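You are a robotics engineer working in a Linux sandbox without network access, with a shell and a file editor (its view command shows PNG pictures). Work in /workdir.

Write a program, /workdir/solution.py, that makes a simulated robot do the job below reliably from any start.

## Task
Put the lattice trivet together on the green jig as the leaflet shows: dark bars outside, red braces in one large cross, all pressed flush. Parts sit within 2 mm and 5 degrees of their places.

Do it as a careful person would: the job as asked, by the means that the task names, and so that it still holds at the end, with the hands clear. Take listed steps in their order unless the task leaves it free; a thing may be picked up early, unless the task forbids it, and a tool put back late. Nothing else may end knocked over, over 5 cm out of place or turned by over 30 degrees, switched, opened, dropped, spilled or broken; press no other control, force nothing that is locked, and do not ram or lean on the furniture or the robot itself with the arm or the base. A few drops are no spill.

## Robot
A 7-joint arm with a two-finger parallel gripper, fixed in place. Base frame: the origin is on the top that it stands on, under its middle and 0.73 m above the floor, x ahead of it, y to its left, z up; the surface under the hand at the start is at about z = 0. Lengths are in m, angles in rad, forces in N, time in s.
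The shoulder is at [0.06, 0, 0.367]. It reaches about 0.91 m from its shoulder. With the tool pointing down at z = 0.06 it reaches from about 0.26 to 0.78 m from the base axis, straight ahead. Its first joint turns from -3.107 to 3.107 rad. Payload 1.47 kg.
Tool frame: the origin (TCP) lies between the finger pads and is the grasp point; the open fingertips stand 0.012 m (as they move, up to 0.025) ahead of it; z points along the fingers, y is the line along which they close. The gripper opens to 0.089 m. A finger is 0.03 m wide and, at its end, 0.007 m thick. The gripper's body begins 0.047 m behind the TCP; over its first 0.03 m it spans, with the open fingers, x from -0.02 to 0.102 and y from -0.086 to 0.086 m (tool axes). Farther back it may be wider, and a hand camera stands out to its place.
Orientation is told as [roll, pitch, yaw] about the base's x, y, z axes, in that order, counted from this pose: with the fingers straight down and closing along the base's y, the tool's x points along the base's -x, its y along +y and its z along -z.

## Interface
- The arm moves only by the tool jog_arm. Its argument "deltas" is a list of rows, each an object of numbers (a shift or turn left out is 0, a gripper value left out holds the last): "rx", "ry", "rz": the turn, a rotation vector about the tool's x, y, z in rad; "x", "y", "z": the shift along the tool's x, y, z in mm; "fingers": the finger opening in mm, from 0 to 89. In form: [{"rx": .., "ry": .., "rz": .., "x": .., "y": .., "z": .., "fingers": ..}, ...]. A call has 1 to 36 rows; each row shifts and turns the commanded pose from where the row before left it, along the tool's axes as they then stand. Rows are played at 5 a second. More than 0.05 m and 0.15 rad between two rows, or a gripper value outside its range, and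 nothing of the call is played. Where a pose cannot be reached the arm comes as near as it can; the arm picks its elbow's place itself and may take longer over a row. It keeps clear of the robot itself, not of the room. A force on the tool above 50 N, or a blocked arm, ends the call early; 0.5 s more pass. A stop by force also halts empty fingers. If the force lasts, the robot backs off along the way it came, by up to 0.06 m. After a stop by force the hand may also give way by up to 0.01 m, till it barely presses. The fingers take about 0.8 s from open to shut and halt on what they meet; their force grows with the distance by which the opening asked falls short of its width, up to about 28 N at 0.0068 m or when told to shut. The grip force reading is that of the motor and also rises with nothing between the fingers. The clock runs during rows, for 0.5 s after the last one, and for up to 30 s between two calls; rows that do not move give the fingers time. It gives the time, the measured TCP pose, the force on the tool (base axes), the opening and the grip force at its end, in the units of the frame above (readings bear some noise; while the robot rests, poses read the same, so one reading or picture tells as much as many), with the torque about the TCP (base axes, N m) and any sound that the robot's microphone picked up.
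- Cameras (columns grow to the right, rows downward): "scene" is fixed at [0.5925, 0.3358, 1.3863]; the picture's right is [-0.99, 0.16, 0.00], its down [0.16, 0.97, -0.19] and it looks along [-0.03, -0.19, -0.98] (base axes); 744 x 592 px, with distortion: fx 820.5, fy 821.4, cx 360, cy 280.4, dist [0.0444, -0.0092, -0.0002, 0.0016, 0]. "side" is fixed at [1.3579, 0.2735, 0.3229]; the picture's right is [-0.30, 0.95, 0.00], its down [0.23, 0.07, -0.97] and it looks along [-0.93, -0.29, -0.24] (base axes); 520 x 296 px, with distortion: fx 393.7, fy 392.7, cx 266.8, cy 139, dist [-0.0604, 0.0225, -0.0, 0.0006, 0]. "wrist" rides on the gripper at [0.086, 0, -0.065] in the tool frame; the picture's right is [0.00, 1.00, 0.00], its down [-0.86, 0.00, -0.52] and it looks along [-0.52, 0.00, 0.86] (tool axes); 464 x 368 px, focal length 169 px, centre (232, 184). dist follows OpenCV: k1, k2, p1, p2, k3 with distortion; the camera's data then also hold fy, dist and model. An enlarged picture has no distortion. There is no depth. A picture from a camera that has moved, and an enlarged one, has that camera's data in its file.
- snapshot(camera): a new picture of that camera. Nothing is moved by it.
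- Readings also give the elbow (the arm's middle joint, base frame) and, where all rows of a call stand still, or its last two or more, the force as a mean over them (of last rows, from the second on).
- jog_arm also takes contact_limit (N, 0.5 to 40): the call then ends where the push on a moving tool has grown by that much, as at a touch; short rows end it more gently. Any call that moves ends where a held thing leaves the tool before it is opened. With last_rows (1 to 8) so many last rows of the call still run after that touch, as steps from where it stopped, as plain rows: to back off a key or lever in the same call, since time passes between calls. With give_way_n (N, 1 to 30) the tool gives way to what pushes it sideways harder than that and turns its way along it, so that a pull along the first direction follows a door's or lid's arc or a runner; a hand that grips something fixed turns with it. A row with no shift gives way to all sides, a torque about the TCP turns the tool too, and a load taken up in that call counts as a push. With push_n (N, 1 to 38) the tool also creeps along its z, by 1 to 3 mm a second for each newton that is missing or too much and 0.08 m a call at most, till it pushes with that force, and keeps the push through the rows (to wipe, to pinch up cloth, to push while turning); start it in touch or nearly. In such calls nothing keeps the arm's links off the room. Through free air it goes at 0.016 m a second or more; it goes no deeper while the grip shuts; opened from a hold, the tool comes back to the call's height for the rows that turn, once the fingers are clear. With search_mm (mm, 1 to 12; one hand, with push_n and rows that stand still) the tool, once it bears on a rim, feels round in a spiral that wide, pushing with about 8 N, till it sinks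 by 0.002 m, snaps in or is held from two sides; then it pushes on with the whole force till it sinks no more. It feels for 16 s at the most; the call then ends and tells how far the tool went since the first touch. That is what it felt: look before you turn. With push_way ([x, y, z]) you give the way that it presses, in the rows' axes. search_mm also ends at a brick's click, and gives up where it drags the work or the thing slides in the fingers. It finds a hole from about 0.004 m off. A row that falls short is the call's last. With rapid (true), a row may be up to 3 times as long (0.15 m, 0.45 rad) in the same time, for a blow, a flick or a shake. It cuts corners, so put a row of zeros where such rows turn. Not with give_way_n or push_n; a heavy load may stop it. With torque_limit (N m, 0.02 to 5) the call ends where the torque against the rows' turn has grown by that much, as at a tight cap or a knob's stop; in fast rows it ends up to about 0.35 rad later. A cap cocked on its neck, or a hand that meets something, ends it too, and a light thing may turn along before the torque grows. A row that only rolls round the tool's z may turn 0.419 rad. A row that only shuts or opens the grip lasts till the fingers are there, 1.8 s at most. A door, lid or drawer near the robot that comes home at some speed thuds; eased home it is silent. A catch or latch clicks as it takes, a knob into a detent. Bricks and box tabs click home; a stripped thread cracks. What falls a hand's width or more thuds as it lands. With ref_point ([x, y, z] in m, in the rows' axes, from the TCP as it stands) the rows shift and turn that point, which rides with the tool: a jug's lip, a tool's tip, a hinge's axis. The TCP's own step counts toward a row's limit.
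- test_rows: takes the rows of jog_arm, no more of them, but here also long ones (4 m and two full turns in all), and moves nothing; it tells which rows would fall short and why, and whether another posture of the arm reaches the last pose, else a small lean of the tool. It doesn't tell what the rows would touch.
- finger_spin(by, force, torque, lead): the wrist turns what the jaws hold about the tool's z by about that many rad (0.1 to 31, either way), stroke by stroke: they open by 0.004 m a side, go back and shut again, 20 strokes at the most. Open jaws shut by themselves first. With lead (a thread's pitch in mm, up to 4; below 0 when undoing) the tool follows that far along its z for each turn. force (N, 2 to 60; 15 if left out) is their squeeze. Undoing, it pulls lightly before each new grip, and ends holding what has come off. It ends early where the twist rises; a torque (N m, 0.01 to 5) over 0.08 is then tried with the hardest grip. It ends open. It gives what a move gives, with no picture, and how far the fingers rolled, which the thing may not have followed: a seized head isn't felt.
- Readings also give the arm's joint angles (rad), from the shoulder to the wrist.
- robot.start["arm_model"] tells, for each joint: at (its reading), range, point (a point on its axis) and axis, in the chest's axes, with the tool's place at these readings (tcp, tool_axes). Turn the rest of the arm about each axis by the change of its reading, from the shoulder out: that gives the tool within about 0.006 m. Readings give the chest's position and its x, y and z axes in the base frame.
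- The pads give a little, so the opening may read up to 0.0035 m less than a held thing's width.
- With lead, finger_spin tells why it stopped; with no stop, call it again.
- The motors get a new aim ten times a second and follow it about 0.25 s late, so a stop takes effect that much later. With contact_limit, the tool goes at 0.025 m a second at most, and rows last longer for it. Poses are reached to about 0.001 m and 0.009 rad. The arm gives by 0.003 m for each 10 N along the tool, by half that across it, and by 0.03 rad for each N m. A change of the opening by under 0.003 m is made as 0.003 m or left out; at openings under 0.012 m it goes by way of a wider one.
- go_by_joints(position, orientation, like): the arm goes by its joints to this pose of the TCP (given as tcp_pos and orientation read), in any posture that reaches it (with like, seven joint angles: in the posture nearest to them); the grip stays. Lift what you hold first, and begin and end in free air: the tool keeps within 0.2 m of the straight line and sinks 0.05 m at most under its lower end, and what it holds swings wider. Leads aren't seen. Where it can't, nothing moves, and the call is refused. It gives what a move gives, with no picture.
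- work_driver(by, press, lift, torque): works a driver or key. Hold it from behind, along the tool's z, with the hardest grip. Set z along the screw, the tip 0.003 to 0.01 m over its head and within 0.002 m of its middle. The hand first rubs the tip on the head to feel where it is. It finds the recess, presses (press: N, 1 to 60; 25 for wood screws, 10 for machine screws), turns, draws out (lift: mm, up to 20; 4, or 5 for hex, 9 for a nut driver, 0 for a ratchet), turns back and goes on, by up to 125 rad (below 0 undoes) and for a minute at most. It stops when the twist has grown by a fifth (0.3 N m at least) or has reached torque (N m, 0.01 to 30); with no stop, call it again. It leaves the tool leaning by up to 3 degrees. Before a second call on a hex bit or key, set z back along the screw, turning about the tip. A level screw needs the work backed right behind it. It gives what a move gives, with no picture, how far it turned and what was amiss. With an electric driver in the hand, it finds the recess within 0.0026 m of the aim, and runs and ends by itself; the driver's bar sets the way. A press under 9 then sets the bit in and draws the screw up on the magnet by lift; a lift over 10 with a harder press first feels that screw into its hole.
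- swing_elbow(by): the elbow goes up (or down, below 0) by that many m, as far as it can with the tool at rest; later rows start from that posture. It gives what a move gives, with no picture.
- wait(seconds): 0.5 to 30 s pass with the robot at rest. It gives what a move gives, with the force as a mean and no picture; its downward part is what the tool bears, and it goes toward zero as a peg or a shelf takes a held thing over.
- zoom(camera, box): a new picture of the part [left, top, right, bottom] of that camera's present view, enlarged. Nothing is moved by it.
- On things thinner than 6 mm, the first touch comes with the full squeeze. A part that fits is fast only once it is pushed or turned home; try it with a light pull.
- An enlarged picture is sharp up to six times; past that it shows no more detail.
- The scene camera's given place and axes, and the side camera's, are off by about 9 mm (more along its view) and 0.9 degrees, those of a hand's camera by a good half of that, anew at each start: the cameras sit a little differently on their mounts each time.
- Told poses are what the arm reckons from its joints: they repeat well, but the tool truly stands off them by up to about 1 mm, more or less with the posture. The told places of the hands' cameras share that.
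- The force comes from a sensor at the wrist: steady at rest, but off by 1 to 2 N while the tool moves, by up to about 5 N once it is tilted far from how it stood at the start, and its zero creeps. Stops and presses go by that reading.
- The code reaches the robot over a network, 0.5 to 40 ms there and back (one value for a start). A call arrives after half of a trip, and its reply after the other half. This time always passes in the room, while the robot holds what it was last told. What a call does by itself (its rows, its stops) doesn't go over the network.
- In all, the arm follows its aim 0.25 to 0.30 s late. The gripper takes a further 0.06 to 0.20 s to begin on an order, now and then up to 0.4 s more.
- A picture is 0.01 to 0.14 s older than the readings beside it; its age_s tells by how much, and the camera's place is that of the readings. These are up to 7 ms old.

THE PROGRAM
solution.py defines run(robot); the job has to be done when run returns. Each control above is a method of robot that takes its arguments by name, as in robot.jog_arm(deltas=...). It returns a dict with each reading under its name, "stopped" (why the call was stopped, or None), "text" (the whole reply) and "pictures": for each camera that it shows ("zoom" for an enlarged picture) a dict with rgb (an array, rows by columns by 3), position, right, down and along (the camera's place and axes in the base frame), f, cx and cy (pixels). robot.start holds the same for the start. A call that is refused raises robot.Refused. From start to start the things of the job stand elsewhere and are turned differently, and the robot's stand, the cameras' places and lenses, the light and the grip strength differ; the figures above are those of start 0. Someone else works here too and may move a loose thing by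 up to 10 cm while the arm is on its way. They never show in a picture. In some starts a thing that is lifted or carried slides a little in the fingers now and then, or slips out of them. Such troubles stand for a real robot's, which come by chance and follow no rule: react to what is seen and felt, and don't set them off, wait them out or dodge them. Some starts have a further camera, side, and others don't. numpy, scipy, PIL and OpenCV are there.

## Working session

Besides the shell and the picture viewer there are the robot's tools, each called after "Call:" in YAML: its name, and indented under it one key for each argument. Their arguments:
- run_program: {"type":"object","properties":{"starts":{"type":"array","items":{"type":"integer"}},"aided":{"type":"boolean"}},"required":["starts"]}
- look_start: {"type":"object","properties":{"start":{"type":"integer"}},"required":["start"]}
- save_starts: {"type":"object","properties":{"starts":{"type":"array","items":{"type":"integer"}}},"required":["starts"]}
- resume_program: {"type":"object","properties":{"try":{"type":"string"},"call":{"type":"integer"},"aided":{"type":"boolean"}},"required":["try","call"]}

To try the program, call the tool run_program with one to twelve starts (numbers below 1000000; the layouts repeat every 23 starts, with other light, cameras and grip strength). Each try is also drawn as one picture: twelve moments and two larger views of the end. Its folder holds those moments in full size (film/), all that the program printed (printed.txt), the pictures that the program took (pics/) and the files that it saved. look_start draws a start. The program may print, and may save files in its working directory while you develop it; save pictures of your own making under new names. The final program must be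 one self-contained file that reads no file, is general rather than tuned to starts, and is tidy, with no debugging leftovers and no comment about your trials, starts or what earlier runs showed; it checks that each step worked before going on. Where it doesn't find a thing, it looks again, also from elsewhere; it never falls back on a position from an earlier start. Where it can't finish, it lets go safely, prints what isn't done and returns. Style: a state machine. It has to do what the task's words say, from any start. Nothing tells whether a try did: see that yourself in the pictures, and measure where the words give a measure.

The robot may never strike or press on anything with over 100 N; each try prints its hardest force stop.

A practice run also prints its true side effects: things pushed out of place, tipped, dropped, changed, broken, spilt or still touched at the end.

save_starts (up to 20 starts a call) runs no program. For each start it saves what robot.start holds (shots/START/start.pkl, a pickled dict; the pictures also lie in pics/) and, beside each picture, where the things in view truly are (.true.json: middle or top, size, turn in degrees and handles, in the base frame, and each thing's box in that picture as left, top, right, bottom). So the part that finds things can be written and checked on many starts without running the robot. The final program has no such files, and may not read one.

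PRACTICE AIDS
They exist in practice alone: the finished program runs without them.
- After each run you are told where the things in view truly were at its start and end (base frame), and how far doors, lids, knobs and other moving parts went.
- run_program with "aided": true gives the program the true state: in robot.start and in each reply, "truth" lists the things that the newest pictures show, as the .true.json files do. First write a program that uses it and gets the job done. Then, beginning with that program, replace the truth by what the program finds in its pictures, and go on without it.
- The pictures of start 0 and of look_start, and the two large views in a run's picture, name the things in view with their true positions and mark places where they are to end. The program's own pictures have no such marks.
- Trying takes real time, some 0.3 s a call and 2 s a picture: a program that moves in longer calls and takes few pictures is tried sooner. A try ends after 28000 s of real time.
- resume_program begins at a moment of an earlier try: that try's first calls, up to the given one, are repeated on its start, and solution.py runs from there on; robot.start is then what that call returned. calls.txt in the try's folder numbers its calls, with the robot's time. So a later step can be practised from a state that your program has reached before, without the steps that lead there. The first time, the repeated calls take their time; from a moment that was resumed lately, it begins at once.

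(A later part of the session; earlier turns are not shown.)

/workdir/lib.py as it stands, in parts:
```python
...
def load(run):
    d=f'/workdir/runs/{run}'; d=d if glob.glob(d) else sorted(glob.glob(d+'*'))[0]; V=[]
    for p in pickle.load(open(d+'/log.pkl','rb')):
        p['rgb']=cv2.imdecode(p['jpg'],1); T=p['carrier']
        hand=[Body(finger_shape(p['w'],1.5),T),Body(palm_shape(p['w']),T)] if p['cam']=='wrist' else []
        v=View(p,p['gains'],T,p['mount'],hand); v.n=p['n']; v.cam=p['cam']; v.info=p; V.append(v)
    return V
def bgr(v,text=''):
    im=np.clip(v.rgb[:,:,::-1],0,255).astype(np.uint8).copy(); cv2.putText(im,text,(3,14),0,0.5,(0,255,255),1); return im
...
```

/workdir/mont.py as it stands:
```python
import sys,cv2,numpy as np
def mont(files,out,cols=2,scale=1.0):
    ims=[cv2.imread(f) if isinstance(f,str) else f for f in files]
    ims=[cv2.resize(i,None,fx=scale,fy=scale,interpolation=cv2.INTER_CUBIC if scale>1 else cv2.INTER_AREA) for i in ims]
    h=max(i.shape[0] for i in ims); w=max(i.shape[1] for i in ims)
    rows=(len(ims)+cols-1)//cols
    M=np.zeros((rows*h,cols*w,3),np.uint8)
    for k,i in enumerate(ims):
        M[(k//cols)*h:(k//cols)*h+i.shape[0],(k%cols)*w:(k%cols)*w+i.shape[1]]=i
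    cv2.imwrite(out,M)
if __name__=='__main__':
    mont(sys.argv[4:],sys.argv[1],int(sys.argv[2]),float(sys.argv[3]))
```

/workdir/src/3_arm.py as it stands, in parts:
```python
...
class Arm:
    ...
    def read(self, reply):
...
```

View /workdir/pics/a.png

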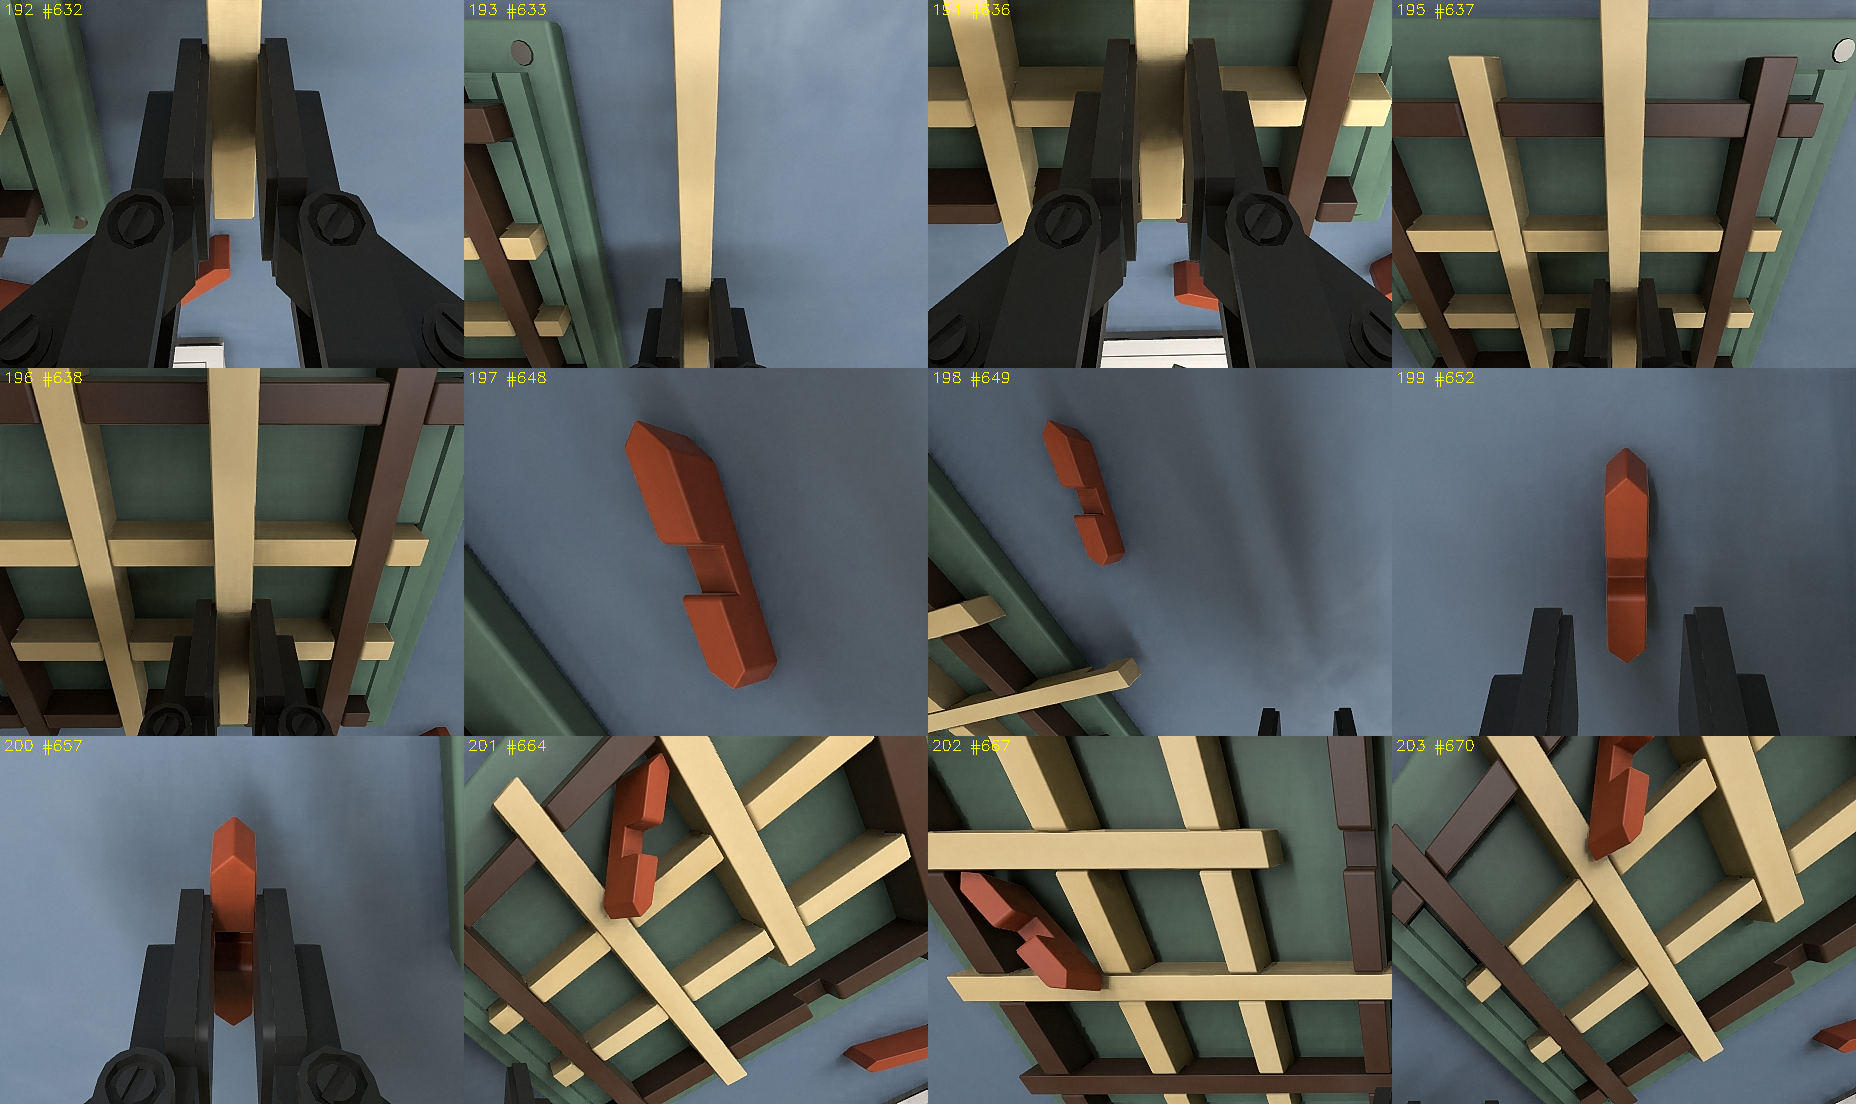

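```bash
cd /workdir && for r in 47 53 54 55; do echo == $r; grep -B12 -E "did not close|met something|not where" runs/020_start$r/log.txt | grep -E "stray at|grasp|refit|jog n1 |contact_limit|Setback" | sed -e 's/M \[.*//' | cut -c1-150; done | head -190
```

```text
== 47
    stray at [ 338.004 -304.406   28.642] -0.4788170168147957 [ 337.594 -304.377   29.849] [-0.438 -0.755  0.488] 0.04521275986239237
    grasp [410.83   -0.82   58.112  -1.344  -0.441  -0.102] 31 [-8.     0.    27.539]
    refit red 0.92 0.05 [-0.102  0.247  0.108]
   #659 jog n10 {'contact_limit': 6} [ 340.2 -300.5   57.5] F [-0.2, 0.0, -0.2] w 31.2 
   #660 jog n1  [ 342.2 -300.1   60.6] F [0.5, 1.7, 7.7] w 0.0 
Setback: the fingers did not close on the part.
    stray at [ 340.511 -307.648   27.988] -0.42737204208115187 [ 340.855 -307.109   28.695] [-0.458 -0.87   0.183] 0.037673354416344396
    grasp [415.498  -0.836  58.725  -1.836  -0.459   0.125] 30 [-16.      0.     25.539]
    refit red 0.94 0.092 [0.02  0.198 0.685]
   #680 jog n10 {'contact_limit': 6} [ 339.  -307.9   59.3] F [-0.2, -0.3, -0.1] w 30.0 
   #681 jog n1  [ 340.5 -308.1   62.5] F [-0.1, -0.1, 1.4] w 0.0 
Setback: the fingers did not close on the part.
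    stray at [ 343.777 -304.399   28.205] -0.2833053290163931 [ 345.319 -303.775   28.391] [-0.46  -0.847  0.265] 0.2544188045482564
    grasp [416.018  -0.822  58.981  -1.917  -0.45    0.162] 30 [-16.      0.     26.161]
    refit red 0.89 0.105 [ 0.205 -0.453 -0.74 ]
   #698 jog n11 {'contact_limit': 6} [ 343.7 -304.8   57.5] F [-0.3, -0.2, -0.1] w 30.0 
   #699 jog n1  [ 345.5 -304.7   59.9] F [1.8, 0.9, 5.3] w 0.0 
Setback: the fingers did not close on the part.
== 53
    stray at [ 484.959 -343.292   31.281] 0.31766402085120643 [ 487.17  -344.927   31.642] [ 0.304  0.911 -0.28 ] 0.05777192216102467
    grasp [549.374  -0.679  58.967  -0.114   0.035   0.307] 30 [ 8.    -0.    26.129]
    refit red 1.0 0.045 [ 0.605  0.053 -0.154]
   #472 jog n10 {'contact_limit': 6} [ 488.  -345.1   59.3] F [0.6, -0.1, -0.5] w 29.9 
   #473 jog n1  [ 488.6 -346.8   61.7] F [0.9, -1.8, 4.4] w 0.0 
Setback: the fingers did not close on the part.
    stray at [ 343.708 -248.313   32.   ] -0.006002733033188751 [ 343.683 -248.922   32.871] [ 0.022 -0.108  0.994] 0.17850753437648012
    grasp [378.014  -0.72   60.274  -0.069   0.002   0.022] 24 [ 0.   -0.   27.41]
    refit red 0.0 0.272 [-0.33  -2.645 -0.221]
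Setback: the part is not where it was.
    stray at [ 339.868 -250.939   25.22 ] -0.0682358393709519 [ 344.212 -248.207   32.415] [ 0.03   0.892 -0.452] 0.027357872453457423
    grasp [378.156  -0.718  59.475  -0.084   0.003   0.03 ] 31 [ 0.     0.    27.073]
    refit red 0.99 0.011 [ 0.686 -0.157  0.402]
   #574 jog n10 {'contact_limit': 6} [ 345.3 -248.5   60.4] F [0.2, 0.0, -0.2] w 31.3 
   #575 jog n1  [ 345.3 -249.1   62.3] F [-1.2, 0.6, 5.2] w 0.0 
Setback: the fingers did not close on the part.
    stray at [ 344.279 -247.672   32.075] 0.032847121907823594 [ 344.218 -247.199   32.364] [ 0.037  0.901 -0.432] 0.04505274233138624
    grasp [377.664  -0.716  59.31   -0.079   0.003   0.037] 31 [-0.     0.    26.964]
    refit red 0.95 0.01 [ 0.582 -0.501  0.778]
   #592 jog n10 {'contact_limit': 6} [ 345.2 -248.5   60.4] F [0.3, -0.2, 0.1] w 30.8 
   #593 jog n1  [ 346.  -248.7   62.5] F [-0.8, 0.5, 5.3] w 0.0 
Setback: the fingers did not close on the part.
    stray at [ 344.655 -249.095   32.494] 0.04372298325986774 [ 344.483 -249.174   33.195] [0.014 0.059 0.998] 0.12727545912920746
    grasp [378.565  -0.719  60.364  -0.047   0.001   0.014] 23 [ 0.    -0.    27.172]
    refit red 0.43 0.304 [ 5.836  0.766 -0.219]
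Setback: the part is not where it was.
    stray at [ 344.204 -248.203   32.24 ] -0.027244565417300592 [ 344.513 -248.756   32.832] [0.012 0.048 0.999] 0.1294809801780088
    grasp [378.263  -0.718  59.949  -0.044   0.001   0.012] 23 [-0.    0.   27.12]
    refit red 0.43 0.304 [ 5.255  0.747 -0.191]
Setback: the part is not where it was.
    stray at [ 344.71  -248.539   32.159] 0.026504485966488314 [ 344.29  -248.563   32.465] [ 0.008 -0.055 -0.998] 0.14636937730101907
    grasp [377.854  -0.718  59.616  -0.042   0.      0.008] 23 [ 0.    -0.    27.152]
    refit red 0.43 0.299 [ 5.267  0.561 -0.153]
Setback: the part is not where it was.
    stray at [ 340.294 -252.172   24.035] -0.027154091600665294 [ 342.59  -251.997   26.63 ] [ 0.019  0.898 -0.439] 0.042116639829512345
    grasp [379.07   -0.728  50.299   1.537   0.001   0.019] 68 [-0.    -0.    23.672]
    refit red 0.0 0.051 [0. 0. 0.]
Setback: the part is not where it was.
    stray at [ 344.863 -248.474   32.4  ] 0.014662651835410026 [ 345.215 -249.714   33.798] [ 0.019  0.931 -0.364] 0.1263963851527707
    grasp [379.577  -0.719  60.36   -0.037   0.001   0.019] 31 [ 0.    -0.    26.567]
    refit red 1.0 0.02 [ 0.228  1.068 -0.416]
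   #667 jog n10 {'contact_limit': 6} [ 346.6 -248.9   59.5] F [1.0, 0.0, -0.7] w 31.3 
   #668 jog n1  [ 346.3 -251.4   62.6] F [0.2, 0.1, 0.7] w 0.0 
Setback: the fingers did not close on the part.
    stray at [ 345.156 -247.683   31.894] 0.05600565428057652 [ 343.15  -245.311   32.256] [ 0.01   0.973 -0.231] 0.1435547541546974
    grasp [374.901  -0.714  57.967  -0.064   0.001   0.01 ] 30 [-0.     0.    25.713]
    refit red 0.76 0.038 [ 2.929 -2.308  0.647]
   #685 jog n10 {'contact_limit': 6} [ 347.5 -247.8   58.4] F [0.7, -0.3, -0.7] w 29.9 
   #686 jog n1  [ 347.5 -249.3   62. ] F [0.5, 0.2, 1.0] w 0.0 
Setback: the fingers did not close on the part.
== 54
    stray at [334.969  39.365  10.125] 0.002535392909418254 [333.441  51.811   8.285] [-0.     0.974  0.225] 0.133887494425212
    grasp [278.79    0.198  34.928   1.404  -0.      0.   ] 30 [ 3.     0.    26.644]
    refit dark 0.38 0.293 [3.87  0.414 1.303]
Setback: the part is not where it was.
    stray at [554.467 -41.931  27.518] 0.4366482372383097 [554.047 -40.128  29.58 ] [ 0.388  0.861 -0.327] 0.1472633156109808
    grasp [498.477  -0.074  60.227   0.885   0.309  -0.253] 31 [16.     0.    26.513]
    refit red 1.0 0.127 [ 0.815 -1.876 -2.24 ]
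   #765 jog n11 {'contact_limit': 6} [557.9 -38.8  58. ] F [-0.7, 0.2, -1.1] w 31.2 
   #766 jog n1  [556.7 -40.3  64. ] F [-9.2, -0.3, 13.9] w 0.0 
Setback: the fingers did not close on the part.
    grasp [530.248   0.272  20.487  -1.54    0.      0.   ] 62 [  0.    -16.2    15.365]
    refit red 0.99 0.048 [1.088 1.411 0.093]
   #898 jog n20 {'contact_limit': 2.5} [573.2 143.5  34.9] F [-0.7, -0.6, -1.3] w 61.9 
Setback: the fingers met something on their way down.
    stray at [542.943 113.541  22.256] -0.7009680134365927 [545.362 117.126  20.617] [-0.564  0.806  0.179] 0.2119009688212185
    grasp [510.284   0.255  41.766   0.698  -0.385   0.459] 30 [ 0.     0.    25.618]
    refit red 0.62 0.041 [1.637 0.645 1.243]
   #953 jog n10 {'contact_limit': 6} [555.3 129.4  43. ] F [-0.9, -0.9, -1.1] w 30.0 
   #954 jog n1  [556.6 133.1  46.1] F [-0.9, 2.9, 3.5] w 0.0 
Setback: the fingers did not close on the part.
    stray at [546.771 115.582  19.694] -0.4874105722083363 [547.467 116.571  19.66 ] [-0.547  0.725 -0.418] 0.026184990013928176
    grasp [513.085   0.253  42.535   0.644  -0.347   0.463] 31 [-0.     0.    27.325]
    refit red 1.0 0.01 [-0.206  0.082 -0.109]
   #971 jog n10 {'contact_limit': 6} [556.7 129.2  41.4] F [-0.7, -1.0, -1.0] w 30.8 
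   #972 jog n1  [557.6 130.1  42.7] F [-0.2, 0.7, 1.4] w 0.0 
Setback: the fingers did not close on the part.
    stray at [545.331 122.535  13.957] -0.25683311467760767 [544.87  122.756  13.376] [-0.331  0.94  -0.079] 0.043192017256649895
    grasp [500.297   0.264  36.638   1.547  -0.338   0.008] 29 [ 0.     0.    24.654]
    refit red 0.95 0.034 [-0.36   1.014  0.756]
   #989 jog n10 {'contact_limit': 6} [542.2 136.4  48.7] F [-0.9, -0.5, -0.1] w 28.9 
Setback: the fingers met something on their way down.
    stray at [548.963 117.214  18.103] -0.20314653915968187 [544.832 122.878  13.188] [-0.337  0.938 -0.084] 0.18940512930582956
    grasp [500.266   0.265  36.43    1.55   -0.344   0.007] 29 [ 0.     0.    24.691]
    refit red 0.92 0.05 [-0.059  0.427  0.485]
   #1029 jog n10 {'contact_limit': 6} [542.4 136.5  49. ] F [-0.6, -0.3, -0.3] w 28.9 
Setback: the fingers met something on their way down.
    stray at [549.294 114.384  21.255] -0.07902119101445071 [548.984 121.049  19.201] [-0.322 -0.664  0.675] 0.3191197022082954
    grasp [504.333   0.261  45.904   1.497  -0.327   0.024] 30 [ 0.     0.    28.208]
    refit red 0.5 0.13 [-1.16  -8.652 -9.368]
   #1046 jog n10 {'contact_limit': 6} [544.4 127.2  51.4] F [-1.1, -0.1, 0.3] w 30.0 
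Setback: the fingers met something on their way down.
    stray at [548.9   118.704  17.574] -0.14476700212841329 [546.937 123.866  15.154] [-0.339 -0.416  0.844] 0.22845950020710015
    grasp [503.02    0.268  41.856   1.501  -0.345   0.024] 28 [ 0.     0.    28.379]
    refit red 0.49 0.056 [-1.099  1.057  0.686]
   #1063 jog n11 {'contact_limit': 6} [543.5 137.5  48.7] F [-1.0, -0.4, -0.2] w 28.1 
Setback: the fingers met something on their way down.
    stray at [549.948 113.487  22.076] 0.036040093103876535 [550.201 110.32   21.77 ] [-0.365  0.62  -0.694] 0.443472607226277
    grasp [503.087   0.272  42.264   1.521  -0.374   0.019] 30 [16.     0.    28.297]
    refit red 0.35 0.147 [-0.499 -4.974 -4.749]
   #1080 jog n11 {'contact_limit': 6} [544.4 135.5  49.6] F [-1.3, -0.3, 0.1] w 30.0 
Setback: the fingers met something on their way down.
    stray at [549.298 117.726  18.471] -0.17855476669443904 [547.568 123.824  16.077] [-0.336 -0.569  0.75 ] 0.2565842242505402
    grasp [503.666   0.268  42.818   1.496  -0.342   0.026] 30 [ 0.     0.    28.396]
    refit red 0.48 0.079 [-1.356 -2.642 -4.893]
   #1120 jog n10 {'contact_limit': 6} [543.9 133.7  49.6] F [-1.2, -0.5, 0.1] w 30.0 
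Setback: the fingers met something on their way down.
    stray at [549.673 113.751  21.083] -0.08816746486499605 [548.851 120.567  18.408] [-0.313 -0.623  0.717] 0.308616908437198
    grasp [504.259   0.259  45.299   1.476  -0.317   0.03 ] 30 [-0.     0.    28.318]
    refit red 0.48 0.109 [-1.406 -7.158 -7.656]
   #1139 jog n11 {'contact_limit': 6} [545.7 128.   50.8] F [-1.1, -0.1, -0.2] w 30.0 
Setback: the fingers met something on their way down.
    stray at [548.782 119.598  17.01 ] -0.16237140596969316 [547.442 124.31   15.785] [-0.34  -0.546  0.766] 0.24017161043028296
    grasp [503.788   0.269  42.508   1.484  -0.346   0.03 ] 29 [ 0.     0.    28.416]
    refit red 0.49 0.083 [-1.396 -1.758 -4.618]
   #1158 jog n10 {'contact_limit': 6} [543.  136.5  48.6] F [-0.9, -0.1, 0.2] w 29.3 
Setback: the fingers met something on their way down.
== 55
    grasp [197.437  -0.637  32.965   1.481   0.     -0.   ] 24 [ 3.     0.    25.424]
    refit light 1.0 0.001 [-9.609  7.333  0.5  ]
   #408 jog n10 {'contact_limit': 6} [ 209.4 -110.5   40.7] F [0.4, -0.1, -0.2] w 24.0 
Setback: the fingers met something on their way down.
    stray at [ 354.246 -276.41    31.249] -0.012860942374558006 [ 352.753 -276.491   32.035] [-0.04  -0.884  0.466] 0.12707731405671815
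    grasp [403.457  -0.755  59.165   0.764  -0.027   0.029] 31 [ 0.    -0.    27.152]
    refit red 0.95 0.029 [ 1.04  -0.666 -0.46 ]
   #539 jog n11 {'contact_limit': 6} [ 355.9 -277.1   58.2] F [0.3, -0.4, 0.1] w 31.2 
   #540 jog n1  [ 357.5 -278.4   61.7] F [0.3, 0.2, 7.3] w 0.0 
Setback: the fingers did not close on the part.
    stray at [ 353.792 -276.877   31.683] 0.0025826736072283923 [ 355.764 -276.644   32.371] [-0.026 -0.899  0.437] 0.09145829236664389
    grasp [405.495  -0.751  59.352   0.757  -0.018   0.019] 31 [ 0.    -0.    26.991]
    refit red 0.96 0.036 [-1.286 -0.932 -0.553]
   #557 jog n10 {'contact_limit': 6} [ 355.3 -277.    58.7] F [0.4, -0.2, 0.1] w 30.7 
   #558 jog n1  [ 356.8 -276.5   62.2] F [-0.4, 3.7, 8.8] w 0.0 
Setback: the fingers did not close on the part.
    stray at [ 354.478 -277.76    31.41 ] -0.010568349577284154 [ 355.275 -276.157   33.692] [ 0.003 -0.952  0.307] 0.2096443150309997
    grasp [404.223  -0.752  59.905   0.734   0.002  -0.003] 30 [-0.     0.    26.213]
    refit red 0.98 0.083 [ 0.185 -2.147 -0.981]
   #575 jog n10 {'contact_limit': 6} [ 355.8 -277.8   58.6] F [0.3, -0.1, -0.1] w 30.0 
   #576 jog n1  [ 356.3 -278.9   62.1] F [0.1, 0.3, 1.2] w 0.0 
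Setback: the fingers did not close on the part.
    stray at [ 355.46  -277.127   32.285] -0.027581572865458592 [ 354.997 -275.729   34.716] [-0.012 -0.953  0.304] 0.19304069786410466
    grasp [404.027  -0.751  60.91    0.759  -0.008   0.009] 30 [ 0.     0.    26.196]
    refit red 0.98 0.084 [ 0.364 -2.329 -1.774]
   #593 jog n10 {'contact_limit': 6} [ 355.9 -277.8   59.3] F [0.3, -0.1, 0.0] w 30.0 
   #594 jog n1  [ 356.6 -277.9   62. ] F [0.2, 1.4, 6.3] w 0.0 
Setback: the fingers did not close on the part.
    stray at [ 354.461 -277.637   31.61 ] 0.0154004139978428 [ 356.196 -277.772   31.932] [-0.022 -0.945  0.327] 0.22998094036295982
    grasp [406.498  -0.752  58.269   0.748  -0.015   0.016] 30 [ 0.    -0.    26.344]
    refit red 0.98 0.064 [-1.272 -0.41  -0.281]
   #614 jog n10 {'contact_limit': 6} [ 356.5 -278.4   58.6] F [0.2, -0.3, 0.0] w 30.0 
   #615 jog n1  [ 357.7 -279.7   61.9] F [0.1, -0.1, 1.1] w 0.0 
Setback: the fingers did not close on the part.
    stray at [ 356.172 -276.875   31.388] -0.0019295869287358448 [ 356.753 -275.994   32.928] [ 0.008 -0.924  0.382] 0.13758464500589837
    grasp [405.105  -0.75   59.603   0.752   0.005  -0.006] 31 [ 0.    -0.    26.675]
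    refit red 0.95 0.051 [-0.543 -1.465 -0.718]
   #632 jog n10 {'contact_limit': 6} [ 356.2 -277.4   58.9] F [0.4, -0.4, -0.2] w 30.7 
   #633 jog n1  [ 357.2 -276.2   62.8] F [-0.5, 1.1, 2.4] w 0.0 
Setback: the fingers did not close on the part.
    stray at [ 356.21  -277.612   31.917] 0.018567118083279745 [ 357.082 -277.446   32.476] [ 0.009 -0.971  0.239] 0.12273376934690622
    grasp [406.329  -0.752  58.24    0.766   0.006  -0.006] 30 [-0.     0.    25.765]
    refit red 0.8 0.085 [-0.922 -0.834 -0.068]
   #650 jog n10 {'contact_limit': 6} [ 356.1 -278.1   58.4] F [0.5, -0.3, -0.2] w 30.0 
   #651 jog n1  [ 356.6 -279.4   61.7] F [-1.7, 0.3, 9.2] w 0.0 
Setback: the fingers did not close on the part.
    stray at [ 356.159 -277.584   31.35 ] 0.017759198742507802 [ 356.705 -276.283   33.112] [ 0.011 -0.934  0.356] 0.18540333756461685
    grasp [405.209  -0.75   59.631   0.767   0.008  -0.008] 31 [-0.     0.    26.521]
    refit red 0.96 0.068 [-0.309 -1.585 -1.009]
   #673 jog n10 {'contact_limit': 6} [ 355.4 -277.7   58.7] F [0.4, -0.2, -0.3] w 30.7 
   #674 jog n1  [ 355.4 -279.1   62. ] F [0.4, -0.2, 0.3] w 0.0 
Setback: the fingers did not close on the part.
```

```bash
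cd /workdir && grep -h -A1 "contact_limit': \(6\|2.5\)}" runs/0{15,16,17,18,19,20}*/log.txt | grep "jog n1 " | sed -e 's/.* w \([0-9.]*\) .*/\1/' | sort -n | uniq -c | tr '\n' ';' | tr -s ' '; echo; grep -h "held SLID" runs/0{1[2-9],20}*/log.txt | cut -c1-130
```

```text
 24 0.0; 54 9.9; 38 10.0; 50 10.1; 4 10.4; 1 10.6; 15 11.8; 47 11.9; 136 12.0; 21 12.1; 44 12.2; 1 12.4; 1 12.6; 1 12.7; 1 15.8; 9 16.0; 8 16.1; 3 16.3; 1 16.6; 1 16.8; 1 17.1; 1 31.0; 3 39.6; 13 39.7; 1 55.4; 1 55.7;
    held SLID  0.6 0.68 2.33 [ 4.918  0.221 31.071] d [-2.419  0.221  2.383] [ 0.916  6.371 -3.293]
    held SLID  0.6 0.77 -9.26 [10.567 -0.862 21.54 ] d [ 5.649 -1.083 -9.531] [ -0.569 -15.131  -1.709]
    held SLID  0.9 0.72 1.24 [49.879 -0.218 23.023] d [-2.446 -0.218  0.017] [ 0.129 12.399 -5.836]
    held SLID  0.88 0.85 -2.94 [-62.581  -0.336  18.763] d [ 7.304 -0.336 -9.235] [ -0.061  64.282 -10.39 ]
    held SLID  0.65 0.95 12.41 [-68.647   0.373  30.738] d [-6.536  0.709 12.051] [ 0.587 -4.238  6.041]
    held SLID  0.86 0.94 3.14 [ 0.149  0.226 29.141] d [ 0.514 -0.059  2.628] [-0.282 18.52  -1.377]
    held SLID  0.82 0.9 2.66 [-0.012 -0.166 29.108] d [ 0.365 -0.18   2.324] [ 0.103 12.329 -1.222]
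    held SLID  0.7 0.87 2.99 [-3.605 -0.143 24.131] d [-0.024 -0.064  2.058] [-0.     9.472 -0.728]
    held SLID  0.71 0.78 3.23 [14.595 -0.251 28.057] d [-0.89  -0.251  2.719] [ -0.151 -19.008   1.625]
    held SLID  0.77 1.0 3.11 [-8.517 -0.039 27.8  ] d [-0.725 -0.172  0.075] [  0.311 -56.651   3.139]
    held SLID  0.57 0.65 5.91 [-0.133  0.182 28.063] d [2.519 0.182 2.258] [-0.128 37.182 -2.618]
    held SLID  0.61 0.69 3.91 [-3.204  0.205 26.532] d [0.178 0.205 1.323] [ 0.045 26.437 -2.718]
    held SLID  0.83 0.9 13.64 [68.119 -0.911 36.273] d [-1.147  0.028  6.269] [ -1.902 -78.191  -0.784]
```

```bash
cd /workdir && python3 - <<'E'
exec(open('lib.py').read())
ims=[]
for r,ns in (('47',(645,660)),('53',(560,575)),('55',(525,540)),('54',(975,990)),('54',(751,766))):
    V=load('020_start'+r)
    sel=[v for v in V if ns[0]<v.n<ns[1]][:4]
    ims+=[bgr(v,f'{r} #{v.n}') for v in sel]
mont(ims,'pics/a.png',4,0.9)
E
```

```text
(no output)
```

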